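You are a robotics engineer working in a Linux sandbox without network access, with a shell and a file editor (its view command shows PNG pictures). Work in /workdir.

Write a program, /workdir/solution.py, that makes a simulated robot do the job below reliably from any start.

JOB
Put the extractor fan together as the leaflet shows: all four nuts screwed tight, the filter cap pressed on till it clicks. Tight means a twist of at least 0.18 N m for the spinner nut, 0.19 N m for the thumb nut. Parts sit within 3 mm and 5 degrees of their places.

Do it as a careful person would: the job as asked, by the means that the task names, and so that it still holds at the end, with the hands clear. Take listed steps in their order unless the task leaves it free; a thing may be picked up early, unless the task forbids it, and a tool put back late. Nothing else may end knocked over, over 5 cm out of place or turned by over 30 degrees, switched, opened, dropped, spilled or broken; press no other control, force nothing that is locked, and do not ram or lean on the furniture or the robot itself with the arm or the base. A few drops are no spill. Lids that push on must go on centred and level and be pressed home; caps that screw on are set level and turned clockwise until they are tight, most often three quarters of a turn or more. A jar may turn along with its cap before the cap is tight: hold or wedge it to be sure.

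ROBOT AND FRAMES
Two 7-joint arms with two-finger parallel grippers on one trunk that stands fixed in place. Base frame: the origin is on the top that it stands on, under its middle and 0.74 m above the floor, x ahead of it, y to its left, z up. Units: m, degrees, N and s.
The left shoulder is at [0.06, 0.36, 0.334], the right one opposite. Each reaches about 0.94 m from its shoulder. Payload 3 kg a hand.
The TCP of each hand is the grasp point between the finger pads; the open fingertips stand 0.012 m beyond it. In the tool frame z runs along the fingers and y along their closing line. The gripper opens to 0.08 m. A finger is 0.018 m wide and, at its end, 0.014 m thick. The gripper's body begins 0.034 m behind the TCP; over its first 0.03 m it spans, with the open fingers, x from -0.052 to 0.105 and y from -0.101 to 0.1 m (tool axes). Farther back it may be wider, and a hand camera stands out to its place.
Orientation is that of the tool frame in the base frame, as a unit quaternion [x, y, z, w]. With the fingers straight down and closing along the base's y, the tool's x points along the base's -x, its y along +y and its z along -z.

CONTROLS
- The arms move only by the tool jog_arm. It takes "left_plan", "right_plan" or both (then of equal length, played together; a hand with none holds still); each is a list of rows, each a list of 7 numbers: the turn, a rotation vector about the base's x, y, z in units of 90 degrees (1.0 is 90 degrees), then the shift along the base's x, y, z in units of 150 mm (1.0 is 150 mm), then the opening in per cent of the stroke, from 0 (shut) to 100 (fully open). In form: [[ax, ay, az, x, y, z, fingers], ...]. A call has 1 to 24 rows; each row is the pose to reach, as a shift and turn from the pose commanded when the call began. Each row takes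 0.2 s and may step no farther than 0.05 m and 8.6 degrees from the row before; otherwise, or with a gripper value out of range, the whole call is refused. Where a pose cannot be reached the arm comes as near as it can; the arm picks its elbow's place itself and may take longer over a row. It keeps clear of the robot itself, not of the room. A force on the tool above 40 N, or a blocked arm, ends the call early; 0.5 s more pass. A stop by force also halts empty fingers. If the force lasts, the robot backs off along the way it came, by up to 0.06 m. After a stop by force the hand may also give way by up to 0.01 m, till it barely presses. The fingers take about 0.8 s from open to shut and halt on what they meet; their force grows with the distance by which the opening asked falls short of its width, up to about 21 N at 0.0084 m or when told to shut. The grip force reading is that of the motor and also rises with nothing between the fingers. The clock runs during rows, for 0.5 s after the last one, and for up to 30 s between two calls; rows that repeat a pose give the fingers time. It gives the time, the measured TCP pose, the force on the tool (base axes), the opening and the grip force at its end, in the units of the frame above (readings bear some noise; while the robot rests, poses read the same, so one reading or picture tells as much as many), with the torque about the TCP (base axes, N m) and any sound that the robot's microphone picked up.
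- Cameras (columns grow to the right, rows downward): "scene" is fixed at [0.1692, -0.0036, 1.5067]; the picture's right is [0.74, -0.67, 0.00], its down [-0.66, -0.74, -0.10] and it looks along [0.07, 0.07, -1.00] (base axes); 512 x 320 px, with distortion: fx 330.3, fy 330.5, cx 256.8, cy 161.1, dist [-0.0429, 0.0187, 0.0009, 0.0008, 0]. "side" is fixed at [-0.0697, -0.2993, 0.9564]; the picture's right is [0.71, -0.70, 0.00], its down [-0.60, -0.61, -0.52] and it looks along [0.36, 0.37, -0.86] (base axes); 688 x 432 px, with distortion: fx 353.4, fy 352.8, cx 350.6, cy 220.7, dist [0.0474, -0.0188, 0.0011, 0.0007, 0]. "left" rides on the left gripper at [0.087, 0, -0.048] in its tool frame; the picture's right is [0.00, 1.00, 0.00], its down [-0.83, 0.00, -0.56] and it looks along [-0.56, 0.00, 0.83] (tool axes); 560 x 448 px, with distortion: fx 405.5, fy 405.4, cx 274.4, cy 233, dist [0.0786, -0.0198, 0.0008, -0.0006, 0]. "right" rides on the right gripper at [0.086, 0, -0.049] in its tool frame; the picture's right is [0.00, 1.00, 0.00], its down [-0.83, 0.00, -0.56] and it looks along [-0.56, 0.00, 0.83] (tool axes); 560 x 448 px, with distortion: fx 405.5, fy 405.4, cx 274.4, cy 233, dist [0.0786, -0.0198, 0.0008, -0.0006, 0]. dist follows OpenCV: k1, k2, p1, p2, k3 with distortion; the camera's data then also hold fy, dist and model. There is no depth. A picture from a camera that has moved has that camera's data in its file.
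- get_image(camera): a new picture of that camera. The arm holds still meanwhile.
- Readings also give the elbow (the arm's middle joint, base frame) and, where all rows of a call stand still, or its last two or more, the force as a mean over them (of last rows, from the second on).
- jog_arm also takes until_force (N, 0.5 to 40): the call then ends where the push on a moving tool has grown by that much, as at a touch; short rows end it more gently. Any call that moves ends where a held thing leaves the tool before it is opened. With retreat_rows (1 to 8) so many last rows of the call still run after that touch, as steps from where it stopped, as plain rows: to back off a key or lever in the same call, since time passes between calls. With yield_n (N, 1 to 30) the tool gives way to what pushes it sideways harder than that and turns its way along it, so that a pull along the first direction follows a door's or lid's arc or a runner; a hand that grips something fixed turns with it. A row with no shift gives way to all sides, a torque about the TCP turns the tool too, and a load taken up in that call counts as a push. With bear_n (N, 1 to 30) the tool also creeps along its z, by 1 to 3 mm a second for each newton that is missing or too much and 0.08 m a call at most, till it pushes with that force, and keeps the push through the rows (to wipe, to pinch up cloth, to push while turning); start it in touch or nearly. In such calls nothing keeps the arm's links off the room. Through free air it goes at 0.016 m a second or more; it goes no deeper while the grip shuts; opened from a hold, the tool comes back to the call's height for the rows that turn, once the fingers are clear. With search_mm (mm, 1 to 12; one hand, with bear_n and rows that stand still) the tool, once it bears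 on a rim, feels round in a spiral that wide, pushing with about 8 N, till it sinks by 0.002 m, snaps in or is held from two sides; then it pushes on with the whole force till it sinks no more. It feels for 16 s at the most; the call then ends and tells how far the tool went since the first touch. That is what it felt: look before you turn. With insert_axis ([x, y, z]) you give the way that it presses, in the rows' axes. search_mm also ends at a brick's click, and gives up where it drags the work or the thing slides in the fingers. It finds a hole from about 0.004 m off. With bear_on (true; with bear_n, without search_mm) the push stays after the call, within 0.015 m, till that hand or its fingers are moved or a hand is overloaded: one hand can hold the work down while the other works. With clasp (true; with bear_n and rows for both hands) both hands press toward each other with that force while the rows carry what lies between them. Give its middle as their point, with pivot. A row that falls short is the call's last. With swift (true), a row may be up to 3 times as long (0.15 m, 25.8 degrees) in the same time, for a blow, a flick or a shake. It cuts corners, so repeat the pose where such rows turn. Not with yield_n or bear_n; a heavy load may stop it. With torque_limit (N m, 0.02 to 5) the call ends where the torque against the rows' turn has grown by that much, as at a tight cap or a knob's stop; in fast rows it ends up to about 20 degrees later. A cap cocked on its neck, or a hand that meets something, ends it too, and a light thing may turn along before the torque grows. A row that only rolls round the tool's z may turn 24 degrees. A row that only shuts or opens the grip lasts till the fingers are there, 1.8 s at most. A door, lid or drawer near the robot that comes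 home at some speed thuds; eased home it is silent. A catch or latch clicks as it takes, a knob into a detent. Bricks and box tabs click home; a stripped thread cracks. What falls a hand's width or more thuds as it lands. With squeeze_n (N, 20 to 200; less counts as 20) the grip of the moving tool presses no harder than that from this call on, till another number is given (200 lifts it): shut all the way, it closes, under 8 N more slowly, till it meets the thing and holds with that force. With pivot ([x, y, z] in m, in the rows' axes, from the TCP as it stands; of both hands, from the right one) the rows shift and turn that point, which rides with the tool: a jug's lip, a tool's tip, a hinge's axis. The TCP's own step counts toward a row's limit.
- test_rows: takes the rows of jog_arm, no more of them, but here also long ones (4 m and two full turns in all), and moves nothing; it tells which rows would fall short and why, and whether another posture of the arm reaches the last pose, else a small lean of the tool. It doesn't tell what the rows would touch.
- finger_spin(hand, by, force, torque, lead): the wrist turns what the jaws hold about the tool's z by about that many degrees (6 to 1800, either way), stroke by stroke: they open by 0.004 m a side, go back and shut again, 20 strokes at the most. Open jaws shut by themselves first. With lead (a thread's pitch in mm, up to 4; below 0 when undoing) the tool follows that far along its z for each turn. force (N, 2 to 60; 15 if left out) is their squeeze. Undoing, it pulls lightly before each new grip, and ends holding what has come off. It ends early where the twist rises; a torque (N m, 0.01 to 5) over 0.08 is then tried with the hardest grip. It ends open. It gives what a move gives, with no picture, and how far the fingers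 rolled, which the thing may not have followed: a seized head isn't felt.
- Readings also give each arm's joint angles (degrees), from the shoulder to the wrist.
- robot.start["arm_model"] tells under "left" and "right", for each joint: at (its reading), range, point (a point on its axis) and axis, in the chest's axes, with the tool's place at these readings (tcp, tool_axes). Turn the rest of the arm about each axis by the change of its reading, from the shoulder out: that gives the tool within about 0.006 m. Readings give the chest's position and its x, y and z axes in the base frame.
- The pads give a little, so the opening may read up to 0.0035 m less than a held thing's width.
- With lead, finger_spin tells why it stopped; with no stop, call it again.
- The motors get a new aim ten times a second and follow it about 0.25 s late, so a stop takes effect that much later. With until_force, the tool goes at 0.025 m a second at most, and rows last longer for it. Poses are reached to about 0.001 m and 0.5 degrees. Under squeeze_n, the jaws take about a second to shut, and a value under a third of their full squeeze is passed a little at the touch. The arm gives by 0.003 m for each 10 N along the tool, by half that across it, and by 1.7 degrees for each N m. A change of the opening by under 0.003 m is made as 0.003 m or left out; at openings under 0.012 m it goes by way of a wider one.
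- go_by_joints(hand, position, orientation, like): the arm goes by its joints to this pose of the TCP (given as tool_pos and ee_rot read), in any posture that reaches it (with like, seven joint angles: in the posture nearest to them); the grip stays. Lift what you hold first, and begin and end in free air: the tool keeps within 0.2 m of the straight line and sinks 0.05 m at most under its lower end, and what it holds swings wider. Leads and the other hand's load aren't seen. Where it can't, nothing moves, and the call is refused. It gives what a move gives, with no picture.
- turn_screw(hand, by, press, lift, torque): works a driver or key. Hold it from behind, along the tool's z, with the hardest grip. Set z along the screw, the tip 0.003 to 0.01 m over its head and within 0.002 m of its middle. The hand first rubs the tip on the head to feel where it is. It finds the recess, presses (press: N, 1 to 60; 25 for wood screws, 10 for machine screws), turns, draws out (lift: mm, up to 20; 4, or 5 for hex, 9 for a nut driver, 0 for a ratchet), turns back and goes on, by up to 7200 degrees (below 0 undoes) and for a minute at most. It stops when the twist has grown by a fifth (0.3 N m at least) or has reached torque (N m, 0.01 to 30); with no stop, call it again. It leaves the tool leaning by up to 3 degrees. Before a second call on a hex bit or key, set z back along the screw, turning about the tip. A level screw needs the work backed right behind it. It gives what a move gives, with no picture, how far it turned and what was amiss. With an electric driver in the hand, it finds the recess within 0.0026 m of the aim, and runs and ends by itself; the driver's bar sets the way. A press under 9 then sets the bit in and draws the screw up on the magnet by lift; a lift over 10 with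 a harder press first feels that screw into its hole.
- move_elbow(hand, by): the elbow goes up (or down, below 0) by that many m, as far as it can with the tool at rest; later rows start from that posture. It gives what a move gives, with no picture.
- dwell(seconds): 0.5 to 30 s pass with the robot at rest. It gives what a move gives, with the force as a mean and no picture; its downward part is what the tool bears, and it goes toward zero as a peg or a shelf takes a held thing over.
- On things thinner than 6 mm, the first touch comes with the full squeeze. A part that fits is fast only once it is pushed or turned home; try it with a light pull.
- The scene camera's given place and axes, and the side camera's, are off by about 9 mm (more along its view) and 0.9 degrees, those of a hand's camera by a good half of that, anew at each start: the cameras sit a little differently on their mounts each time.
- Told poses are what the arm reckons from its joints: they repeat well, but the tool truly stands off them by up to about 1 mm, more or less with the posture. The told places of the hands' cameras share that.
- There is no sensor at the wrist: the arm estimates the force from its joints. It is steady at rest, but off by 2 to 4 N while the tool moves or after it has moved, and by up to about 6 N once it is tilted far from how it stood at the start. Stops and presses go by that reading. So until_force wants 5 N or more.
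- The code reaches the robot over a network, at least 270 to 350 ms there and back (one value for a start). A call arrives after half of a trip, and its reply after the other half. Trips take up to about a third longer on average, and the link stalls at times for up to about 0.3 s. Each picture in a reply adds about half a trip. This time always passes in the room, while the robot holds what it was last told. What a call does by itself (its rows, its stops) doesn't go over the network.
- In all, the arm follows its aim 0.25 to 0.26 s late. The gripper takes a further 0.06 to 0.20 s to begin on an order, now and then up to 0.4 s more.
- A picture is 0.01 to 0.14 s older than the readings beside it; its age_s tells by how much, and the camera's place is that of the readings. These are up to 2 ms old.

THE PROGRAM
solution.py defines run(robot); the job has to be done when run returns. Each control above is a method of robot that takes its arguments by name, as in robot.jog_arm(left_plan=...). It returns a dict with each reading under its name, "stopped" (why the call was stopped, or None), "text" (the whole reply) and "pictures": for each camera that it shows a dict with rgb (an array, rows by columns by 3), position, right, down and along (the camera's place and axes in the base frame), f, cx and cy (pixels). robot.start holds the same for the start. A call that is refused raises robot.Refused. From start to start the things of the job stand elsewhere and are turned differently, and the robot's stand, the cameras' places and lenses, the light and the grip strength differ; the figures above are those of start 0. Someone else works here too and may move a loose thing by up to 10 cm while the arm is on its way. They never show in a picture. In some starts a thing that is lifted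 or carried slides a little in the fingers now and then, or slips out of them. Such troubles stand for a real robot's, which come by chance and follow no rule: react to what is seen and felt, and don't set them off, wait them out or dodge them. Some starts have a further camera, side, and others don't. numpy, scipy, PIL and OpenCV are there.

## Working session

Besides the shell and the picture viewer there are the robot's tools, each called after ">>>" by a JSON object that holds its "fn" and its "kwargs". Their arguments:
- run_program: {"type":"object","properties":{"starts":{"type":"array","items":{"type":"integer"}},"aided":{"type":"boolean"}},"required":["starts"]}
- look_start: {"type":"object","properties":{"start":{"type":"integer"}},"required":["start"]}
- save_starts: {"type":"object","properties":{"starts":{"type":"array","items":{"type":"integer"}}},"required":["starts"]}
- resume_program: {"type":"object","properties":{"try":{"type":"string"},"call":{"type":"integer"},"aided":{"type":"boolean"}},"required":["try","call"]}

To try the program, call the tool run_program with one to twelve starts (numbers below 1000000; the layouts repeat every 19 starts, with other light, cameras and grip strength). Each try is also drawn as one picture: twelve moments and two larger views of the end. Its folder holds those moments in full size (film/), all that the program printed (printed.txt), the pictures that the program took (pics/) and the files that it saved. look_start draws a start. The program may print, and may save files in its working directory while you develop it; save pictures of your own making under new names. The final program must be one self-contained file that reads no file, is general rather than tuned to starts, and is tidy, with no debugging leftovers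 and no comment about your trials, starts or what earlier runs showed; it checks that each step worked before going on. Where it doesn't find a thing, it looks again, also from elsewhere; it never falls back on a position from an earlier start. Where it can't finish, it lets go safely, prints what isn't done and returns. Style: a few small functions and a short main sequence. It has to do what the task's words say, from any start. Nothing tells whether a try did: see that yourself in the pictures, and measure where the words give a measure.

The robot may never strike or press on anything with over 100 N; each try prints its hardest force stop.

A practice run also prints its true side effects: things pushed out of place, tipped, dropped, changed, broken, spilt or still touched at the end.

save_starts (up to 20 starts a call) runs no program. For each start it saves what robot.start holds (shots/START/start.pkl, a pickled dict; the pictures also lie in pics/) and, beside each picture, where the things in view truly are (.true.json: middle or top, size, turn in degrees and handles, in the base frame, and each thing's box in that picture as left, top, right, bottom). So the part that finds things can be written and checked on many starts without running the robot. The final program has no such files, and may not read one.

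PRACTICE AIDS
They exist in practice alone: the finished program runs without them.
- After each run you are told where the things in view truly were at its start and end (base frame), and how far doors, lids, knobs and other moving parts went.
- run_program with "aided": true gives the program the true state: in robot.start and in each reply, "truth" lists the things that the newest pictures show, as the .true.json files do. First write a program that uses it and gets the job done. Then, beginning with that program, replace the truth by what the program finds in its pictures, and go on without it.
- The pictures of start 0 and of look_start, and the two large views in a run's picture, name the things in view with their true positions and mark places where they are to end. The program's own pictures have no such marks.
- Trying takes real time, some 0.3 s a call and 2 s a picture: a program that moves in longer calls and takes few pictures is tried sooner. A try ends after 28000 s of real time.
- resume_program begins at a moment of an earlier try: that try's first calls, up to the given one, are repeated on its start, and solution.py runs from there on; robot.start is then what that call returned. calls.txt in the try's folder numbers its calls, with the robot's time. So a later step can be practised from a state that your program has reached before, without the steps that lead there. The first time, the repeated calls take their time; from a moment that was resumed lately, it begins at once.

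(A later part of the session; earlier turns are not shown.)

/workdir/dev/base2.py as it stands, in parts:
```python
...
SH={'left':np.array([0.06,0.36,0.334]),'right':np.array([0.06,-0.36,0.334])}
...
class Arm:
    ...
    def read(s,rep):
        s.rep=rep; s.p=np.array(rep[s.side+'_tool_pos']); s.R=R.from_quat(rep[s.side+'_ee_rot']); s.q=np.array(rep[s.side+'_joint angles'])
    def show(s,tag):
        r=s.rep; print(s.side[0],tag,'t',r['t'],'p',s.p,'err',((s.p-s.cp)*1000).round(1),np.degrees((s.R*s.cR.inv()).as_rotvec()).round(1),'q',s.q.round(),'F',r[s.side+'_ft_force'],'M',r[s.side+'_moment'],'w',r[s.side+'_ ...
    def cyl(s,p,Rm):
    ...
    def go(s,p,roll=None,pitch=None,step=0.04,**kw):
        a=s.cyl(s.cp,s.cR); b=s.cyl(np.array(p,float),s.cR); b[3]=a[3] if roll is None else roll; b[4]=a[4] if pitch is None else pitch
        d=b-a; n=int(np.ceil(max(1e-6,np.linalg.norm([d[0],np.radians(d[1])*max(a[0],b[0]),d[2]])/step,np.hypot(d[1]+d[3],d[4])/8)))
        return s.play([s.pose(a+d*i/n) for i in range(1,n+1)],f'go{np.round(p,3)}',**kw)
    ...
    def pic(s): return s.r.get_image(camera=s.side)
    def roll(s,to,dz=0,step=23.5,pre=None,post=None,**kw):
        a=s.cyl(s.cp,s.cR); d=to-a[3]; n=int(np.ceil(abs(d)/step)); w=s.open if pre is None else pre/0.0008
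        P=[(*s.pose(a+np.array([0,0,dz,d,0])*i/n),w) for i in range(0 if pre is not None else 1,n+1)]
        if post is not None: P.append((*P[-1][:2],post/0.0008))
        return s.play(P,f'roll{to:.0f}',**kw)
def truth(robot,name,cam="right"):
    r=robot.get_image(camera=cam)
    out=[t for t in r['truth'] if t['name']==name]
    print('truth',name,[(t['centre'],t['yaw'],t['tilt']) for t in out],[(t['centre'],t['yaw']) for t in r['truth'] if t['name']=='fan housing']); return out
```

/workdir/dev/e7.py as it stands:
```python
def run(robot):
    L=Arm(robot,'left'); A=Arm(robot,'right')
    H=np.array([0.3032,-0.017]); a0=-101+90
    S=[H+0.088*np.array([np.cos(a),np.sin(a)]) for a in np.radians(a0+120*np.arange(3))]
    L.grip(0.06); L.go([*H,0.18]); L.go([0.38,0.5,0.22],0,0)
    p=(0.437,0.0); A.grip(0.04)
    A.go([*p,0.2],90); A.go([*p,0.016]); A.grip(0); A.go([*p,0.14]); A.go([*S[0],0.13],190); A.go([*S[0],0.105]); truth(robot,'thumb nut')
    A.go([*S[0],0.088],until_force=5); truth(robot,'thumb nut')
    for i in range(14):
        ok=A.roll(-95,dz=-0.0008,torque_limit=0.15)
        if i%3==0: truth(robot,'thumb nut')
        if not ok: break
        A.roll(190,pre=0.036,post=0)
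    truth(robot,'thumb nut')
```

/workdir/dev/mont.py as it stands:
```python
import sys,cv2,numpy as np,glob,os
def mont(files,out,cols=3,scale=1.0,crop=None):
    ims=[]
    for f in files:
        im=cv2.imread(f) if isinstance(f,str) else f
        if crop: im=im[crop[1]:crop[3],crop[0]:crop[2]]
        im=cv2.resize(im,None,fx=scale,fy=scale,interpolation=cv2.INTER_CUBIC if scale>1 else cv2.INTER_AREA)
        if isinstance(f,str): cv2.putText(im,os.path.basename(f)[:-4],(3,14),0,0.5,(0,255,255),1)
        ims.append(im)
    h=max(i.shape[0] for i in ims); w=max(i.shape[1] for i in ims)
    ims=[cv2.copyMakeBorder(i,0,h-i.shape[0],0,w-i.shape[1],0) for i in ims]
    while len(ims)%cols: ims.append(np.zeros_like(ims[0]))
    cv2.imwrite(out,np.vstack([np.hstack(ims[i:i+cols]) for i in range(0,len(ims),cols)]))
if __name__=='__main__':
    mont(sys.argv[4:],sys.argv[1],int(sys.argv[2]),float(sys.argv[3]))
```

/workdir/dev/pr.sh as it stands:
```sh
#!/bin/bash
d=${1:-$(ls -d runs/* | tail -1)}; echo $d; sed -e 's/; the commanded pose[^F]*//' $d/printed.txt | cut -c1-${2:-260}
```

>>> {"fn": "resume_program", "kwargs": {"try": "runs/008_start0", "call": 120, "aided": true}}

```text
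start 0: the program ran to its end; ended at 375 s after 16 calls; force stops 3, the hardest at 40 N; side effects: vent housing is still touched; picture: runs/009_start0/film.png
truly, at the start (base frame, m): fan housing middle [0.276, 0.308, 0.042], turned -93.0 degrees; impeller middle [0.172, 0.104, 0.013], turned -100.0 degrees; rubber sleeve middle [0.422, 0.13, 0.01], turned -8.0 degrees; rubber sleeve middle [0.463, 0.149, 0.01], turned -143.0 degrees; rubber sleeve middle [0.422, 0.716, 0.01], turned -76.0 degrees; fan grille middle [0.184, 0.523, 0.015], turned 4.0 degrees; grease filter middle [0.131, -0.15, 0.009], turned 94.0 degrees; spinner nut middle [0.467, 0.342, 0.01], turned -79.0 degrees; thumb nut middle [0.433, 0.25, 0.008], turned -68.0 degrees; thumb nut middle [0.391, -0.239, 0.008], turned 111.0 degrees; thumb nut middle [0.437, 0.0, 0.008], turned -39.0 degrees; filter cap middle [0.362, 0.525, 0.009], turned 105.0 degrees; leaflet middle [0.62, 0.237, 0.133], turned -88.0 degrees; leaflet middle [0.624, -0.445, 0.133], turned -90.0 degrees
truly, at the end (base frame, m): fan housing middle [0.303, -0.017, 0.042], turned -101.0 degrees; impeller middle [0.303, -0.018, 0.049], turned -105.0 degrees; rubber sleeve middle [0.389, -0.034, 0.056], turned -10.0 degrees; rubber sleeve middle [0.275, 0.067, 0.056], turned -137.0 degrees; rubber sleeve middle [0.245, -0.083, 0.056], turned 161.0 degrees; fan grille middle [0.311, -0.019, 0.081], turned -101.0 degrees; grease filter middle [0.131, -0.15, 0.009], turned 94.0 degrees; thumb nut middle [0.433, 0.25, 0.008], turned -68.0 degrees; thumb nut middle [0.391, -0.239, 0.008], turned 111.0 degrees; thumb nut middle [0.437, 0.0, 0.008], turned -39.0 degrees; filter cap middle [0.362, 0.525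, 0.009], turned 105.0 degrees; pot brush middle [0.335, -0.355, 0.041], turned -180.0 degrees; leaflet middle [0.625, 0.234, 0.133], turned -89.0 degrees; pump collar middle [0.355, -0.465, 0.015], turned 180.0 degrees
0.437 0.    0.016] t 361.2 p [0.438  0.0002 0.0482] err [ 1.   0.2 32.2] [-0.3  0.3  0.2] q [ 52.  27.  -7. 131.   9.  23. -97.] F [0.2, 0.8, 2.0] M [-0.34, 0.05, 0.16] w 0.04 0.1 ['stops so far: 2, the hardest at 40 N', 'stopped in row 5 (right hand): the force on the tool passed its limit at 40 N (the reading']
r grip t 362.6 p [0.4378 0.0001 0.048 ] err [-0.2 -0.1 -0.2] [-0.1  0.2 -0. ] q [ 52.  27.  -7. 131.   9.  23. -97.] F [-0.3, 1.1, 0.3] M [-0.3, -0.08, 0.17] w 0.0 15.8 ['stops so far: 2, the hardest at 40 N']
r go[0.437 0.    0.14 ] t 364.0 p [ 0.4367 -0.0003  0.14  ] err [-0.3 -0.3 -0. ] [ 0.1  0.  -0.1] q [ 53.  14.  -9. 133.   4.  33. -93.] F [0.2, 1.2, 0.1] M [-0.05, -0.12, -0.01] w 0.0 16.1 ['stops so far: 2, the hardest at 40 N']
r go[ 0.39  -0.034  0.13 ] t 367.5 p [ 0.3892 -0.0334  0.1302] err [-0.4  0.4  0.2] [ 0.1 -0.3  0.2] q [  39.    7.    5.  145.   -2.   28. -189.] F [0.8, 1.2, 0.1] M [-0.08, -0.02, 0.12] w 0.0 16.4 ['stops so far: 2, the hardest at 40 N']
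r go[ 0.39  -0.034  0.105] t 368.5 p [ 0.389  -0.0334  0.1054] err [-0.6  0.4  0.4] [ 0.1 -0.   0.1] q [  44.   11.    1.  144.   -1.   24. -190.] F [0.5, 0.5, 0.1] M [-0.04, 0.03, 0.14] w 0.0 16.2 ['stops so far: 2, the hardest at 40 N']
truth thumb nut [([0.433, 0.25, 0.008], -68.0, 0), ([0.391, -0.239, 0.008], 111.0, 0), ([0.437, 0.0, 0.008], -39.0, 0)] [([0.303, -0.017, 0.042], -101.0)]
r go[ 0.39  -0.034  0.088] t 370.6 p [ 0.389  -0.0334  0.0951] err [-0.6  0.4  7.1] [ 0.   0.1 -0. ] q [  43.   13.    1.  144.   -1.   23. -189.] F [0.7, 0.9, 1.5] M [-0.18, 0.15, 0.1] w 0.0 15.9 ['stops so far: 2, the hardest at 40 N', 'stopped in row 1 (right hand): the force on the tool changed by as much as was asked; the ']
truth thumb nut [([0.433, 0.25, 0.008], -68.0, 0), ([0.391, -0.239, 0.008], 111.0, 0), ([0.437, 0.0, 0.008], -39.0, 0)] [([0.303, -0.017, 0.042], -101.0)]
r roll-95 t 374.1 p [ 0.3897 -0.0343  0.0953] err [ 0.7 -0.9  1. ] [  0.1   0.1 125.1] q [ 70.  14. -23. 144.  14.  24. -40.] F [-1.3, 0.9, 1.1] M [-0.13, -0.09, 0.01] w 0.0 0.0 ['stops so far: 3, the hardest at 40 N', 'stopped in row 9 (right hand): the force on the tool passed its limit at 40 N (the reading']
truth thumb nut [([0.433, 0.25, 0.008], -68.0, 0), ([0.391, -0.239, 0.008], 111.0, 0), ([0.437, 0.0, 0.008], -39.0, 0)] [([0.303, -0.017, 0.042], -101.0)]
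truth thumb nut [([0.433, 0.25, 0.008], -68.0, 0), ([0.391, -0.239, 0.008], 111.0, 0), ([0.437, 0.0, 0.008], -39.0, 0)] [([0.303, -0.017, 0.042], -101.0)]
```

```bash
cd /workdir; d=$(ls -d runs/* | tail -1); tail -1 $d/calls.txt; dev/pr.sh "" 330| sed -e "s/'stops so far: 1, the hardest at 40 N'//" | head -32 | tail -24
```

```text
136 374.9 s get_image
runs/009_start0
l grip t 347.8 p [ 0.3031 -0.0165  0.0889] err [-0.1  0.  -0.1] [0. 0. 0.] q [ 31.  29.  26. 120. -10.  69.  11.] F [0.9, 1.0, 0.1] M [-0.15, 0.31, 0.12] w 0.0602 0.0 []
l go[ 0.303 -0.017  0.18 ] t 349.3 p [ 0.3027 -0.0168  0.1804] err [-0.5  0.2  0.4] [-0.1 -0.2 -0.1] q [ 29.  18.  29. 120.  -6.  80.   8.] F [-0.2, -0.2, -1.5] M [0.04, 0.33, -0.08] w 0.0602 0.0 []
l go[0.38 0.5  0.22] t 353.6 p [0.3792 0.4999 0.2202] err [-0.8 -0.1  0.2] [-0.2 -0.2 -0.1] q [-16. -25.  -9. 163.  -5.  42.   4.] F [-0.6, -1.1, -1.4] M [0.28, 0.03, -0.1] w 0.0602 0.1 []
r grip t 354.8 p [ 0.4199 -0.4001  0.3498] err [0.  0.1 0. ] [0. 0. 0.] q [ 15. -36. -19. 149. -12.  66.  10.] F [-0.9, 0.0, -0.7] M [-0.21, -0.18, 0.04] w 0.04 0.0 []
r go[0.437 0.    0.2  ] t 359.2 p [0.4365 0.0003 0.1997] err [-0.5  0.3 -0.3] [-0.3  0.   0.3] q [ 52.   6.  -9. 132.   1.  42. -91.] F [0.0, 0.1, -0.1] M [0.2, -0.21, -0.01] w 0.04 0.3 []
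r go[0.437 0.    0.016] t 361.2 p [0.438  0.0002 0.0482] err [ 1.   0.2 32.2] [-0.3  0.3  0.2] q [ 52.  27.  -7. 131.   9.  23. -97.] F [0.2, 0.8, 2.0] M [-0.34, 0.05, 0.16] w 0.04 0.1 ['stops so far: 2, the hardest at 40 N', 'stopped in row 5 (right hand): the force on the tool passed its limit at 40 N (the reading']
r grip t 362.6 p [0.4378 0.0001 0.048 ] err [-0.2 -0.1 -0.2] [-0.1  0.2 -0. ] q [ 52.  27.  -7. 131.   9.  23. -97.] F [-0.3, 1.1, 0.3] M [-0.3, -0.08, 0.17] w 0.0 15.8 ['stops so far: 2, the hardest at 40 N']
r go[0.437 0.    0.14 ] t 364.0 p [ 0.4367 -0.0003  0.14  ] err [-0.3 -0.3 -0. ] [ 0.1  0.  -0.1] q [ 53.  14.  -9. 133.   4.  33. -93.] F [0.2, 1.2, 0.1] M [-0.05, -0.12, -0.01] w 0.0 16.1 ['stops so far: 2, the hardest at 40 N']
r go[ 0.39  -0.034  0.13 ] t 367.5 p [ 0.3892 -0.0334  0.1302] err [-0.4  0.4  0.2] [ 0.1 -0.3  0.2] q [  39.    7.    5.  145.   -2.   28. -189.] F [0.8, 1.2, 0.1] M [-0.08, -0.02, 0.12] w 0.0 16.4 ['stops so far: 2, the hardest at 40 N']
r go[ 0.39  -0.034  0.105] t 368.5 p [ 0.389  -0.0334  0.1054] err [-0.6  0.4  0.4] [ 0.1 -0.   0.1] q [  44.   11.    1.  144.   -1.   24. -190.] F [0.5, 0.5, 0.1] M [-0.04, 0.03, 0.14] w 0.0 16.2 ['stops so far: 2, the hardest at 40 N']
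truth thumb nut [([0.433, 0.25, 0.008], -68.0, 0), ([0.391, -0.239, 0.008], 111.0, 0), ([0.437, 0.0, 0.008], -39.0, 0)] [([0.303, -0.017, 0.042], -101.0)]
r go[ 0.39  -0.034  0.088] t 370.6 p [ 0.389  -0.0334  0.0951] err [-0.6  0.4  7.1] [ 0.   0.1 -0. ] q [  43.   13.    1.  144.   -1.   23. -189.] F [0.7, 0.9, 1.5] M [-0.18, 0.15, 0.1] w 0.0 15.9 ['stops so far: 2, the hardest at 40 N', 'stopped in row 1 (right hand): the force on the tool changed by as much as was asked; the '
truth thumb nut [([0.433, 0.25, 0.008], -68.0, 0), ([0.391, -0.239, 0.008], 111.0, 0), ([0.437, 0.0, 0.008], -39.0, 0)] [([0.303, -0.017, 0.042], -101.0)]
r roll-95 t 374.1 p [ 0.3897 -0.0343  0.0953] err [ 0.7 -0.9  1. ] [  0.1   0.1 125.1] q [ 70.  14. -23. 144.  14.  24. -40.] F [-1.3, 0.9, 1.1] M [-0.13, -0.09, 0.01] w 0.0 0.0 ['stops so far: 3, the hardest at 40 N', 'stopped in row 9 (right hand): the force on the tool passed its limit at 40 N (the reading']
truth thumb nut [([0.433, 0.25, 0.008], -68.0, 0), ([0.391, -0.239, 0.008], 111.0, 0), ([0.437, 0.0, 0.008], -39.0, 0)] [([0.303, -0.017, 0.042], -101.0)]
truth thumb nut [([0.433, 0.25, 0.008], -68.0, 0), ([0.391, -0.239, 0.008], 111.0, 0), ([0.437, 0.0, 0.008], -39.0, 0)] [([0.303, -0.017, 0.042], -101.0)]
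```

```bash
cd /workdir; sed -i 's/p=(0.437,0.0); A.grip(0.04)/p=(0.391,-0.239); A.grip(0.04)/; s/A.go(\[\*p,0.2\],90)/A.go([*p,0.2],70)/' dev/e7.py; sed -i "s/'chest','t:'/'chest','t:','stops so'/" dev/base2.py; cat dev/base2.py dev/e7.py > solution.py
```

```text
(no output)
```

>>> {"fn": "resume_program", "kwargs": {"try": "runs/008_start0", "call": 120, "aided": true}}

```text
start 0: the program ran to its end; ended at 374 s after 16 calls; force stops 0; side effects: vent nut is still touched; picture: runs/010_start0/film.png
truly, at the start (base frame, m): fan housing middle [0.276, 0.308, 0.042], turned -93.0 degrees; impeller middle [0.172, 0.104, 0.013], turned -100.0 degrees; rubber sleeve middle [0.422, 0.13, 0.01], turned -8.0 degrees; rubber sleeve middle [0.463, 0.149, 0.01], turned -143.0 degrees; rubber sleeve middle [0.422, 0.716, 0.01], turned -76.0 degrees; fan grille middle [0.184, 0.523, 0.015], turned 4.0 degrees; grease filter middle [0.131, -0.15, 0.009], turned 94.0 degrees; spinner nut middle [0.467, 0.342, 0.01], turned -79.0 degrees; thumb nut middle [0.433, 0.25, 0.008], turned -68.0 degrees; thumb nut middle [0.391, -0.239, 0.008], turned 111.0 degrees; thumb nut middle [0.437, 0.0, 0.008], turned -39.0 degrees; filter cap middle [0.362, 0.525, 0.009], turned 105.0 degrees; leaflet middle [0.62, 0.237, 0.133], turned -88.0 degrees; leaflet middle [0.624, -0.445, 0.133], turned -90.0 degrees
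truly, at the end (base frame, m): fan housing middle [0.303, -0.017, 0.042], turned -101.0 degrees; impeller middle [0.303, -0.018, 0.049], turned -105.0 degrees; rubber sleeve middle [0.389, -0.034, 0.056], turned -9.0 degrees; rubber sleeve middle [0.276, 0.067, 0.056], turned -137.0 degrees; rubber sleeve middle [0.246, -0.083, 0.056], turned 161.0 degrees; fan grille middle [0.312, -0.018, 0.081], turned -101.0 degrees; grease filter middle [0.131, -0.15, 0.009], turned 94.0 degrees; spinner nut middle [0.303, -0.017, 0.072], turned -137.0 degrees; thumb nut middle [0.433, 0.25, 0.008], turned -68.0 degrees; thumb nut middle [0.39, -0.034, 0.085], turned -125.0 degrees; thumb nut middle [0.437, 0.0, 0.008], turned -39.0 degrees; filter cap middle [0.362, 0.525, 0.009], turned 105.0 degrees; pump spring middle [0.25, -0.32, 0.013], turned -180.0 degrees; pot brush middle [0.335, -0.355, 0.041], turned -180.0 degrees; leaflet middle [0.625, 0.234, 0.133], turned -89.0 degrees; brush cup middle [0.23, -0.39, 0.024], turned -180.0 degrees
0.35] err [0.1 0.3 0. ] [-0.   0.   0.1] q [ 15. -36. -19. 149. -12.  66.  10.] F [-0.8, 0.6, -0.8] M [-0.25, -0.14, 0.02] w 0.04 0.1 
r go[ 0.391 -0.239  0.2  ] t 358.2 p [ 0.3908 -0.2394  0.1999] err [-0.2 -0.4 -0.1] [-0.1 -0.   0.1] q [ 45. -24. -28. 163. -17.  40. -58.] F [0.1, 0.4, 0.2] M [0.05, 0.07, 0.14] w 0.04 0.0 
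r go[ 0.391 -0.239  0.016] t 360.1 p [ 0.3914 -0.2389  0.0156] err [ 0.4  0.1 -0.4] [ 0.   0.  -0.1] q [  35.   20.   -5.  158.   42.    3. -102.] F [0.0, 1.0, 0.5] M [-0.17, -0.06, 0.03] w 0.04 0.1 
r grip t 361.5 p [ 0.3913 -0.2391  0.0155] err [ 0.3 -0.1 -0.5] [ 0.   0.  -0.1] q [  35.   20.   -5.  158.   42.    3. -102.] F [0.2, 0.7, 0.4] M [-0.14, -0.05, 0.04] w 0.025 21.2 
r go[ 0.391 -0.239  0.14 ] t 363.1 p [ 0.3909 -0.2393  0.1403] err [-0.1 -0.3  0.3] [ 0.   0.  -0.1] q [ 55. -12. -39. 164. -18.  26. -58.] F [0.2, 1.3, -1.0] M [-0.17, 0.0, 0.17] w 0.025 20.9 
r go[ 0.39  -0.034  0.13 ] t 367.8 p [ 0.3894 -0.0333  0.1298] err [-0.2  0.5 -0.2] [-0.2  0.  -0.3] q [  76.    9.  -30.  144.    9.   29. -196.] F [0.0, 0.0, 0.9] M [-0.15, -0.2, -0.07] w 0.025 21.3 
r go[ 0.39  -0.034  0.105] t 368.8 p [ 0.3897 -0.0344  0.1052] err [ 0.1 -0.6  0.2] [-0.1 -0.   0.1] q [  74.   13.  -28.  144.   14.   25. -200.] F [0.6, 1.5, 0.0] M [-0.15, -0.04, 0.09] w 0.025 21.1 
truth thumb nut [([0.433, 0.25, 0.008], -68.0, 0), ([0.39, -0.034, 0.098], -105.0, 0), ([0.437, 0.0, 0.008], -39.0, 0)] [([0.303, -0.017, 0.042], -101.0)]
r go[ 0.39  -0.034  0.088] t 371.0 p [ 0.3896 -0.0343  0.0924] err [ 0.  -0.5  4.4] [-0.1  0.1  0.2] q [  73.   15.  -26.  144.   16.   24. -202.] F [1.5, 1.9, 0.4] M [-0.23, 0.1, 0.07] w 0.025 20.7 ['stopped in row 1 (right hand): the force on the tool changed by as much as was asked; the ']
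truth thumb nut [([0.433, 0.25, 0.008], -68.0, 0), ([0.39, -0.034, 0.085], -106.0, 0), ([0.437, 0.0, 0.008], -39.0, 0)] [([0.303, -0.017, 0.042], -101.0)]
r roll-95 t 372.8 p [ 0.3896 -0.0343  0.0924] err [0.  0.  0.8] [ -0.   -0.  -91.6] q [  73.   15.  -26.  144.   16.   24. -185.] F [-0.1, 1.2, 1.0] M [-0.22, -0.02, 0.13] w 0.025 21.4 ['stopped in row 3 (right hand): the torque grew by the amount asked; the commanded pose is ']
truth thumb nut [([0.433, 0.25, 0.008], -68.0, 0), ([0.39, -0.034, 0.085], -125.0, 0), ([0.437, 0.0, 0.008], -39.0, 0)] [([0.303, -0.017, 0.042], -101.0)]
truth thumb nut [([0.433, 0.25, 0.008], -68.0, 0), ([0.39, -0.034, 0.085], -125.0, 0), ([0.437, 0.0, 0.008], -39.0, 0)] [([0.303, -0.017, 0.042], -101.0)]
```

```bash
cd /workdir; d=$(ls -d runs/* | tail -1); tail -1 $d/calls.txt; dev/pr.sh "" 330| sed -e 's/(\[0.433, 0.25, 0.008\], -68.0, 0), //' | head -26 | tail -18
```

```text
136 373.6 s get_image
runs/010_start0
l grip t 347.8 p [ 0.303  -0.0164  0.0889] err [-0.1  0.  -0.1] [0. 0. 0.] q [ 31.  29.  26. 120. -10.  69.  11.] F [0.9, 1.0, 0.1] M [-0.15, 0.31, 0.12] w 0.0602 0.0 
l go[ 0.303 -0.017  0.18 ] t 349.3 p [ 0.3034 -0.0173  0.1805] err [ 0.2 -0.3  0.5] [-0.1 -0.2 -0.1] q [ 29.  18.  29. 119.  -6.  80.   8.] F [-0.3, 0.1, -1.6] M [0.01, 0.32, -0.08] w 0.0602 0.0 
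l go[0.38 0.5  0.22] t 353.6 p [0.3793 0.4996 0.2196] err [-0.7 -0.4 -0.4] [ 0.  -0.1  0. ] q [-16. -25.  -8. 163.  -5.  42.   4.] F [-0.9, -1.5, -1.5] M [0.31, 0.01, -0.08] w 0.0602 0.1 
r grip t 354.8 p [ 0.42 -0.4   0.35] err [0.1 0.3 0. ] [-0.   0.   0.1] q [ 15. -36. -19. 149. -12.  66.  10.] F [-0.8, 0.6, -0.8] M [-0.25, -0.14, 0.02] w 0.04 0.1 
r go[ 0.391 -0.239  0.2  ] t 358.2 p [ 0.3908 -0.2394  0.1999] err [-0.2 -0.4 -0.1] [-0.1 -0.   0.1] q [ 45. -24. -28. 163. -17.  40. -58.] F [0.1, 0.4, 0.2] M [0.05, 0.07, 0.14] w 0.04 0.0 
r go[ 0.391 -0.239  0.016] t 360.1 p [ 0.3914 -0.2389  0.0156] err [ 0.4  0.1 -0.4] [ 0.   0.  -0.1] q [  35.   20.   -5.  158.   42.    3. -102.] F [0.0, 1.0, 0.5] M [-0.17, -0.06, 0.03] w 0.04 0.1 
r grip t 361.5 p [ 0.3913 -0.2391  0.0155] err [ 0.3 -0.1 -0.5] [ 0.   0.  -0.1] q [  35.   20.   -5.  158.   42.    3. -102.] F [0.2, 0.7, 0.4] M [-0.14, -0.05, 0.04] w 0.025 21.2 
r go[ 0.391 -0.239  0.14 ] t 363.1 p [ 0.3909 -0.2393  0.1403] err [-0.1 -0.3  0.3] [ 0.   0.  -0.1] q [ 55. -12. -39. 164. -18.  26. -58.] F [0.2, 1.3, -1.0] M [-0.17, 0.0, 0.17] w 0.025 20.9 
r go[ 0.39  -0.034  0.13 ] t 367.8 p [ 0.3894 -0.0333  0.1298] err [-0.2  0.5 -0.2] [-0.2  0.  -0.3] q [  76.    9.  -30.  144.    9.   29. -196.] F [0.0, 0.0, 0.9] M [-0.15, -0.2, -0.07] w 0.025 21.3 
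r go[ 0.39  -0.034  0.105] t 368.8 p [ 0.3897 -0.0344  0.1052] err [ 0.1 -0.6  0.2] [-0.1 -0.   0.1] q [  74.   13.  -28.  144.   14.   25. -200.] F [0.6, 1.5, 0.0] M [-0.15, -0.04, 0.09] w 0.025 21.1 
truth thumb nut [([0.39, -0.034, 0.098], -105.0, 0), ([0.437, 0.0, 0.008], -39.0, 0)] [([0.303, -0.017, 0.042], -101.0)]
r go[ 0.39  -0.034  0.088] t 371.0 p [ 0.3896 -0.0343  0.0924] err [ 0.  -0.5  4.4] [-0.1  0.1  0.2] q [  73.   15.  -26.  144.   16.   24. -202.] F [1.5, 1.9, 0.4] M [-0.23, 0.1, 0.07] w 0.025 20.7 ['stopped in row 1 (right hand): the force on the tool changed by as much as was asked; the ']
truth thumb nut [([0.39, -0.034, 0.085], -106.0, 0), ([0.437, 0.0, 0.008], -39.0, 0)] [([0.303, -0.017, 0.042], -101.0)]
r roll-95 t 372.8 p [ 0.3896 -0.0343  0.0924] err [0.  0.  0.8] [ -0.   -0.  -91.6] q [  73.   15.  -26.  144.   16.   24. -185.] F [-0.1, 1.2, 1.0] M [-0.22, -0.02, 0.13] w 0.025 21.4 ['stopped in row 3 (right hand): the torque grew by the amount asked
truth thumb nut [([0.39, -0.034, 0.085], -125.0, 0), ([0.437, 0.0, 0.008], -39.0, 0)] [([0.303, -0.017, 0.042], -101.0)]
truth thumb nut [([0.39, -0.034, 0.085], -125.0, 0), ([0.437, 0.0, 0.008], -39.0, 0)] [([0.303, -0.017, 0.042], -101.0)]
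```

```bash
cd /workdir; python3 - <<'EOF'
s=open('dev/e7.py').read()
s=s[:s.index('    for i in range(14)')]+'''    for i in range(8):
        A.roll(-95,dz=-0.0008,**({'torque_limit':0.4} if i%2 else {}))
        if i%3==1: truth(robot,'thumb nut')
        A.roll(190,pre=0.036,post=0,**({'swift':True} if i==2 else {}))
    truth(robot,'thumb nut')
    for k in range(2):
      for i in range(1,10):
        A.roll(190-30*i,dz=-0.0001,step=10); 
        if i%2: truth(robot,'thumb nut')
      A.roll(190,pre=0.036,post=0)
'''
open('dev/e7.py','w').write(s)
EOF
cat dev/base2.py dev/e7.py > solution.py
```

```text
(no output)
```

>>> {"fn": "resume_program", "kwargs": {"try": "runs/008_start0", "call": 120, "aided": true}}

```text
start 0: the program ran to its end; ended at 480 s after 63 calls; force stops 0; side effects: vent nut is still touched; picture: runs/011_start0/film.png
truly, at the start (base frame, m): fan housing middle [0.276, 0.308, 0.042], turned -93.0 degrees; impeller middle [0.172, 0.104, 0.013], turned -100.0 degrees; rubber sleeve middle [0.422, 0.13, 0.01], turned -8.0 degrees; rubber sleeve middle [0.463, 0.149, 0.01], turned -143.0 degrees; rubber sleeve middle [0.422, 0.716, 0.01], turned -76.0 degrees; fan grille middle [0.184, 0.523, 0.015], turned 4.0 degrees; grease filter middle [0.131, -0.15, 0.009], turned 94.0 degrees; spinner nut middle [0.467, 0.342, 0.01], turned -79.0 degrees; thumb nut middle [0.433, 0.25, 0.008], turned -68.0 degrees; thumb nut middle [0.391, -0.239, 0.008], turned 111.0 degrees; thumb nut middle [0.437, 0.0, 0.008], turned -39.0 degrees; filter cap middle [0.362, 0.525, 0.009], turned 105.0 degrees; leaflet middle [0.62, 0.237, 0.133], turned -88.0 degrees; leaflet middle [0.624, -0.445, 0.133], turned -90.0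 degrees
truly, at the end (base frame, m): fan housing middle [0.304, -0.016, 0.042], turned -102.0 degrees; impeller middle [0.303, -0.018, 0.049], turned -105.0 degrees; rubber sleeve middle [0.389, -0.034, 0.056], turned -10.0 degrees; rubber sleeve middle [0.277, 0.068, 0.056], turned -138.0 degrees; rubber sleeve middle [0.245, -0.081, 0.056], turned 160.0 degrees; fan grille middle [0.313, -0.018, 0.081], turned -102.0 degrees; grease filter middle [0.131, -0.15, 0.009], turned 94.0 degrees; spinner nut middle [0.304, -0.016, 0.072], turned -138.0 degrees; thumb nut middle [0.433, 0.25, 0.008], turned -68.0 degrees; thumb nut middle [0.39, -0.035, 0.079], turned -129.0 degrees; thumb nut middle [0.437, 0.0, 0.008], turned -39.0 degrees; filter cap middle [0.362, 0.525, 0.009], turned 105.0 degrees; pump spring middle [0.25, -0.32, 0.013], turned -180.0 degrees; pot brush middle [0.335, -0.355, 0.041], turned -180.0 degrees; leaflet middle [0.625, 0.234, 0.133], turned -89.0 degrees; brush cup middle [0.23, -0.39, 0.024], turned -180.0 degrees
.6] q [  78.   17.  -30.  143.   22.   23. -177.] F [0.7, -3.5, 0.6] M [-0.24, -0.12, 0.09] w 0.0256 21.7 
truth thumb nut [([0.433, 0.25, 0.008], -68.0, 0), ([0.39, -0.035, 0.079], -128.0, 0), ([0.437, 0.0, 0.008], -39.0, 0)] [([0.304, -0.016, 0.042], -102.0)]
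r roll130 t 462.4 p [ 0.3898 -0.0342  0.0851] err [ 0.1 -0.3  0.1] [-0.   0.   0.5] q [  84.   18.  -36.  143.   27.   24. -150.] F [0.4, -2.6, 1.2] M [-0.05, -0.09, 0.37] w 0.0256 21.1 
r roll100 t 463.9 p [ 0.3892 -0.0338  0.0849] err [-0.5  0.1  0. ] [0.1 0.1 0.4] q [  90.   20.  -41.  143.   32.   25. -123.] F [-1.7, -0.1, 1.3] M [-0.32, 0.04, 0.15] w 0.0256 20.9 
truth thumb nut [([0.433, 0.25, 0.008], -68.0, 0), ([0.39, -0.034, 0.079], -128.0, 0), ([0.437, 0.0, 0.008], -39.0, 0)] [([0.304, -0.016, 0.042], -102.0)]
r roll70 t 465.8 p [ 0.3894 -0.0335  0.085 ] err [-0.3  0.4  0.2] [0.2 0.  0.4] q [ 96.  22. -46. 142.  38.  27. -97.] F [0.6, -0.2, 1.1] M [-0.04, -0.21, 0.2] w 0.0256 21.1 
r roll40 t 467.2 p [ 0.3901 -0.0337  0.0853] err [0.4 0.2 0.6] [ 0.3 -0.1  0.2] q [101.  25. -51. 141.  43.  29. -71.] F [0.7, 0.0, 0.6] M [-0.12, -0.1, 0.18] w 0.0256 21.2 
truth thumb nut [([0.433, 0.25, 0.008], -68.0, 0), ([0.39, -0.035, 0.079], -129.0, 0), ([0.437, 0.0, 0.008], -39.0, 0)] [([0.304, -0.016, 0.042], -102.0)]
r roll10 t 469.1 p [ 0.3905 -0.0341  0.0852] err [ 0.8 -0.2  0.6] [ 0.1 -0.1  0.2] q [107.  28. -56. 141.  49.  31. -45.] F [1.6, -1.8, -0.2] M [-0.38, -0.11, 0.31] w 0.0256 21.2 
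r roll-20 t 470.6 p [ 0.3903 -0.0348  0.0847] err [ 0.6 -0.9  0.2] [ 0.  -0.1  0.1] q [111.  32. -60. 140.  54.  35. -18.] F [3.4, -1.4, -0.5] M [-0.11, 0.01, 0.12] w 0.0256 21.4 
truth thumb nut [([0.433, 0.25, 0.008], -68.0, 0), ([0.39, -0.035, 0.079], -129.0, 0), ([0.437, 0.0, 0.008], -39.0, 0)] [([0.304, -0.016, 0.042], -102.0)]
r roll-50 t 472.7 p [ 0.39   -0.035   0.0845] err [ 0.3 -1.1  0.1] [-0.  -0.2  0.2] q [115.  36. -63. 140.  59.  38.   9.] F [0.5, -4.1, 0.7] M [-0.18, 0.03, 0.21] w 0.0256 21.0 
r roll-80 t 474.1 p [ 0.3894 -0.0345  0.0844] err [-0.3 -0.6  0.1] [0.1 0.1 0.3] q [118.  41. -66. 139.  63.  42.  37.] F [-0.6, -4.5, 1.2] M [0.12, 0.16, 0.26] w 0.0256 20.6 
truth thumb nut [([0.433, 0.25, 0.008], -68.0, 0), ([0.39, -0.035, 0.079], -129.0, 0), ([0.437, 0.0, 0.008], -39.0, 0)] [([0.304, -0.016, 0.042], -102.0)]
r roll190 t 479.4 p [ 0.39   -0.0343  0.0843] err [ 0.3 -0.4  0. ] [0.  0.  0.3] q [  73.   16.  -25.  144.   18.   23. -204.] F [3.5, -1.0, 1.0] M [-0.17, 0.09, 0.01] w 0.0253 21.6
```

```bash
cd /workdir; d=$(ls -d runs/* | tail -1); tail -1 $d/calls.txt; dev/pr.sh "" 330| sed -e 's/(\[0.433, 0.25, 0.008\], -68.0, 0), //' -e 's/, (\[0.437, 0.0, 0.008\], -39.0, 0)//' -e 's/q \[[^]]*\]//' | tail -n +13 | head -46
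```

```text
183 479.4 s jog_arm
r go[ 0.39  -0.034  0.088] t 371.1 p [ 0.3897 -0.0339  0.0925] err [ 0.1 -0.1  4.5] [ 0.   0.  -0.2]  F [0.1, 0.7, 0.3] M [-0.15, 0.03, 0.2] w 0.025 21.0 ['stopped in row 1 (right hand): the force on the tool changed by as much as was asked; the ']
truth thumb nut [([0.389, -0.034, 0.085], -108.0, 0)] [([0.303, -0.017, 0.042], -101.0)]
r roll-95 t 375.1 p [ 0.3896 -0.0342  0.0917] err [-0.1 -0.3  0. ] [-0.  -0.1  0.9]  F [-0.8, -0.2, 0.3] M [-0.12, -0.09, 0.1] w 0.0246 20.3 
r roll190 t 379.9 p [ 0.3899 -0.0337  0.0919] err [0.2 0.2 0.2] [-0.  -0.1  0.2]  F [0.1, 0.6, 1.0] M [-0.01, -0.09, 0.23] w 0.0253 21.3 
r roll-95 t 383.3 p [ 0.3893 -0.0337  0.0912] err [-0.4  0.2  0.3] [ 0.1 -0.2  0.2]  F [-1.7, -0.5, 1.1] M [-0.24, -0.13, 0.05] w 0.0253 20.9 
truth thumb nut [([0.389, -0.034, 0.083], 42.0, 0)] [([0.303, -0.017, 0.042], -101.0)]
r roll190 t 388.7 p [ 0.3899 -0.0337  0.091 ] err [0.2 0.2 0.1] [-0.1 -0.3  0.3]  F [2.4, -0.3, -0.9] M [-0.11, 0.2, 0.11] w 0.025 20.4 
r roll-95 t 392.3 p [ 0.3889 -0.0336  0.0901] err [-0.8  0.3 -0. ] [0.2 0.  0. ]  F [-3.6, 2.2, -1.2] M [-0.23, -0.21, 0.13] w 0.0246 20.3 
r roll190 t 396.7 p [ 0.3896 -0.0333  0.09  ] err [-0.1  0.6 -0.1] [-0.2 -0.1  0.3]  F [-0.1, -0.8, 0.2] M [0.03, 0.04, 0.11] w 0.0253 21.2 
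r roll-95 t 400.1 p [ 0.3891 -0.0334  0.0895] err [-0.6  0.5  0.2] [ 0.2 -0.1  0.3]  F [-2.8, 1.7, 0.3] M [-0.22, -0.17, -0.02] w 0.0253 21.0 
r roll190 t 404.7 p [ 0.3895 -0.0337  0.0892] err [-0.2  0.2 -0.1] [-0.   0.1  0.2]  F [-0.7, 0.4, -0.8] M [-0.07, -0.11, 0.1] w 0.025 21.1 
r roll-95 t 408.2 p [ 0.3892 -0.0338  0.0886] err [-0.5  0.1  0.1] [ 0.  -0.  -0.3]  F [1.3, 0.1, -0.7] M [-0.15, 0.06, 0.05] w 0.0246 20.8 
truth thumb nut [([0.389, -0.034, 0.081], -94.0, 0)] [([0.303, -0.017, 0.042], -101.0)]
r roll190 t 413.5 p [ 0.3895 -0.0336  0.0887] err [-0.2  0.3  0.2] [-0.1 -0.3  0.2]  F [0.8, -0.1, -1.0] M [-0.17, 0.08, 0.06] w 0.0253 20.6 
r roll-95 t 416.9 p [ 0.3893 -0.0335  0.0881] err [-0.4  0.4  0.4] [0.1 0.1 0.2]  F [-1.8, -0.7, -1.0] M [-0.39, -0.3, 0.18] w 0.0253 21.2 
r roll190 t 421.6 p [ 0.3894 -0.0336  0.088 ] err [-0.3  0.3  0.3] [-0.  -0.1  0.3]  F [1.5, 0.4, 0.8] M [-0.06, -0.07, 0.18] w 0.0246 20.8 
r roll-95 t 425.0 p [ 0.3895 -0.034   0.0874] err [-0.2 -0.1  0.5] [-0.  -0.1  0.3]  F [-2.0, -1.9, 0.5] M [-0.02, -0.42, 0.09] w 0.0246 21.1 
r roll190 t 429.8 p [ 0.3899 -0.0339  0.0866] err [ 0.2 -0.  -0.3] [-0.1 -0.2  0.3]  F [1.2, -0.6, -0.3] M [-0.19, -0.05, 0.25] w 0.0253 20.4 
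r roll-95 t 433.2 p [ 0.3895 -0.0332  0.0865] err [-0.2  0.7  0.4] [-0.1  0.   0.3]  F [0.0, -0.3, 0.0] M [-0.22, -0.16, 0.1] w 0.025 21.0 
truth thumb nut [([0.39, -0.034, 0.079], -126.0, 0)] [([0.304, -0.017, 0.042], -102.0)]
r roll190 t 438.5 p [ 0.3899 -0.0342  0.086 ] err [ 0.2 -0.3 -0.1] [-0.1  0.2  0.5]  F [1.1, -2.0, 0.4] M [-0.04, -0.11, 0.3] w 0.0253 21.2 
truth thumb nut [([0.39, -0.034, 0.079], -126.0, 0)] [([0.304, -0.017, 0.042], -101.0)]
r roll160 t 440.5 p [ 0.3903 -0.0341  0.086 ] err [ 0.6 -0.2 -0. ] [-0.   0.1  0.4]  F [2.4, -1.5, 0.0] M [-0.19, -0.16, 0.08] w 0.0256 20.8 
truth thumb nut [([0.39, -0.034, 0.079], -127.0, 0)] [([0.304, -0.017, 0.042], -102.0)]
r roll130 t 442.4 p [ 0.3901 -0.0343  0.0861] err [ 0.4 -0.4  0.2] [0.  0.2 0.4]  F [0.6, -3.5, -0.2] M [0.16, -0.23, 0.07] w 0.0256 21.3 
r roll100 t 443.9 p [ 0.3895 -0.0338  0.086 ] err [-0.2  0.1  0.2] [0.2 0.2 0.5]  F [-1.3, 0.2, 0.1] M [-0.1, 0.05, 0.12] w 0.0256 21.6 
truth thumb nut [([0.39, -0.034, 0.079], -127.0, 0)] [([0.304, -0.017, 0.042], -102.0)]
r roll70 t 445.8 p [ 0.3899 -0.0338  0.0861] err [0.2 0.1 0.4] [-0.   0.1  0.4]  F [0.1, -0.2, 0.9] M [-0.14, 0.01, 0.13] w 0.0256 21.2 
r roll40 t 447.3 p [ 0.3902 -0.0337  0.0861] err [0.5 0.2 0.5] [ 0.2 -0.   0.5]  F [1.7, 0.9, -1.4] M [-0.13, -0.01, 0.1] w 0.0256 20.9 
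truth thumb nut [([0.39, -0.035, 0.079], -127.0, 0)] [([0.304, -0.017, 0.042], -102.0)]
r roll10 t 449.2 p [ 0.3904 -0.0339  0.086 ] err [ 0.7 -0.   0.5] [ 0.2 -0.2  0.2]  F [3.0, -0.2, 0.1] M [0.05, -0.3, 0.29] w 0.0256 21.4 
r roll-20 t 450.6 p [ 0.39   -0.0344  0.0859] err [ 0.3 -0.5  0.5] [-0.  -0.   0.3]  F [3.1, -1.6, -0.8] M [-0.08, 0.07, 0.12] w 0.0256 21.0 
truth thumb nut [([0.39, -0.034, 0.079], -128.0, 0)] [([0.304, -0.017, 0.042], -102.0)]
r roll-50 t 452.8 p [ 0.3898 -0.0344  0.0858] err [ 0.1 -0.5  0.5] [ 0.  -0.   0.2]  F [2.7, -2.2, 0.5] M [-0.04, -0.24, 0.14] w 0.0256 21.1 
r roll-80 t 454.2 p [ 0.3891 -0.0338  0.0857] err [-0.6  0.1  0.5] [-0.  -0.1  0.3]  F [-0.5, -2.3, -0.7] M [0.01, 0.02, 0.17] w 0.0256 20.9 
truth thumb nut [([0.39, -0.035, 0.079], -128.0, 0)] [([0.304, -0.017, 0.042], -102.0)]
r roll190 t 459.1 p [ 0.3901 -0.0337  0.0851] err [ 0.4  0.2 -0.1] [-0.  -0.1  0.3]  F [2.5, 0.2, 0.8] M [-0.08, 0.02, 0.13] w 0.0253 21.1 
r roll160 t 460.6 p [ 0.3898 -0.0342  0.0853] err [ 0.1 -0.3  0.2] [ 0.  -0.1  0.6]  F [0.7, -3.5, 0.6] M [-0.24, -0.12, 0.09] w 0.0256 21.7 
truth thumb nut [([0.39, -0.035, 0.079], -128.0, 0)] [([0.304, -0.016, 0.042], -102.0)]
r roll130 t 462.4 p [ 0.3898 -0.0342  0.0851] err [ 0.1 -0.3  0.1] [-0.   0.   0.5]  F [0.4, -2.6, 1.2] M [-0.05, -0.09, 0.37] w 0.0256 21.1 
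r roll100 t 463.9 p [ 0.3892 -0.0338  0.0849] err [-0.5  0.1  0. ] [0.1 0.1 0.4]  F [-1.7, -0.1, 1.3] M [-0.32, 0.04, 0.15] w 0.0256 20.9 
truth thumb nut [([0.39, -0.034, 0.079], -128.0, 0)] [([0.304, -0.016, 0.042], -102.0)]
r roll70 t 465.8 p [ 0.3894 -0.0335  0.085 ] err [-0.3  0.4  0.2] [0.2 0.  0.4]  F [0.6, -0.2, 1.1] M [-0.04, -0.21, 0.2] w 0.0256 21.1 
r roll40 t 467.2 p [ 0.3901 -0.0337  0.0853] err [0.4 0.2 0.6] [ 0.3 -0.1  0.2]  F [0.7, 0.0, 0.6] M [-0.12, -0.1, 0.18] w 0.0256 21.2 
truth thumb nut [([0.39, -0.035, 0.079], -129.0, 0)] [([0.304, -0.016, 0.042], -102.0)]
r roll10 t 469.1 p [ 0.3905 -0.0341  0.0852] err [ 0.8 -0.2  0.6] [ 0.1 -0.1  0.2]  F [1.6, -1.8, -0.2] M [-0.38, -0.11, 0.31] w 0.0256 21.2 
```

```bash
cd /workdir; cat > dev/e8.py <<'EOF'
def run(robot):
    L=Arm(robot,'left'); A=Arm(robot,'right')
    def at(a,r,az,z): return [0.06+r*np.cos(np.radians(az)),SH[a.side][1]+r*np.sin(np.radians(az)),z]
    A.go([*A.p[:2],0.42]); L.go([*L.p[:2],0.42])
    A.go(at(A,0.40,12,0.42),0,34); A.pic()
    L.go(at(L,0.45,-22,0.42),0,34); L.pic()
    L.go(at(L,0.48,8,0.42),0,34); L.pic()
    L.go(at(L,0.32,25,0.42),0,34); L.pic()
    A.go(at(A,0.50,42,0.42),0,34); A.pic()
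    A.go(at(A,0.48,62,0.42),0,34); A.pic()
EOF
cat dev/base2.py dev/e8.py > solution.py; ls runs/011_start0/pics/*right.png | tail -18 | head -3;  python3 dev/mont.py tmp/a.png 3 1 $(ls runs/011_start0/pics/*right.png | tail -16 | head -2) $(ls runs/005_start0/pics/*left.png | tail -8 | head -2) $(ls runs/006_start0/pics/*right.png | tail -5 | head -2)
```

```text
runs/011_start0/pics/162_right.png
runs/011_start0/pics/164_right.png
runs/011_start0/pics/168_right.png
```

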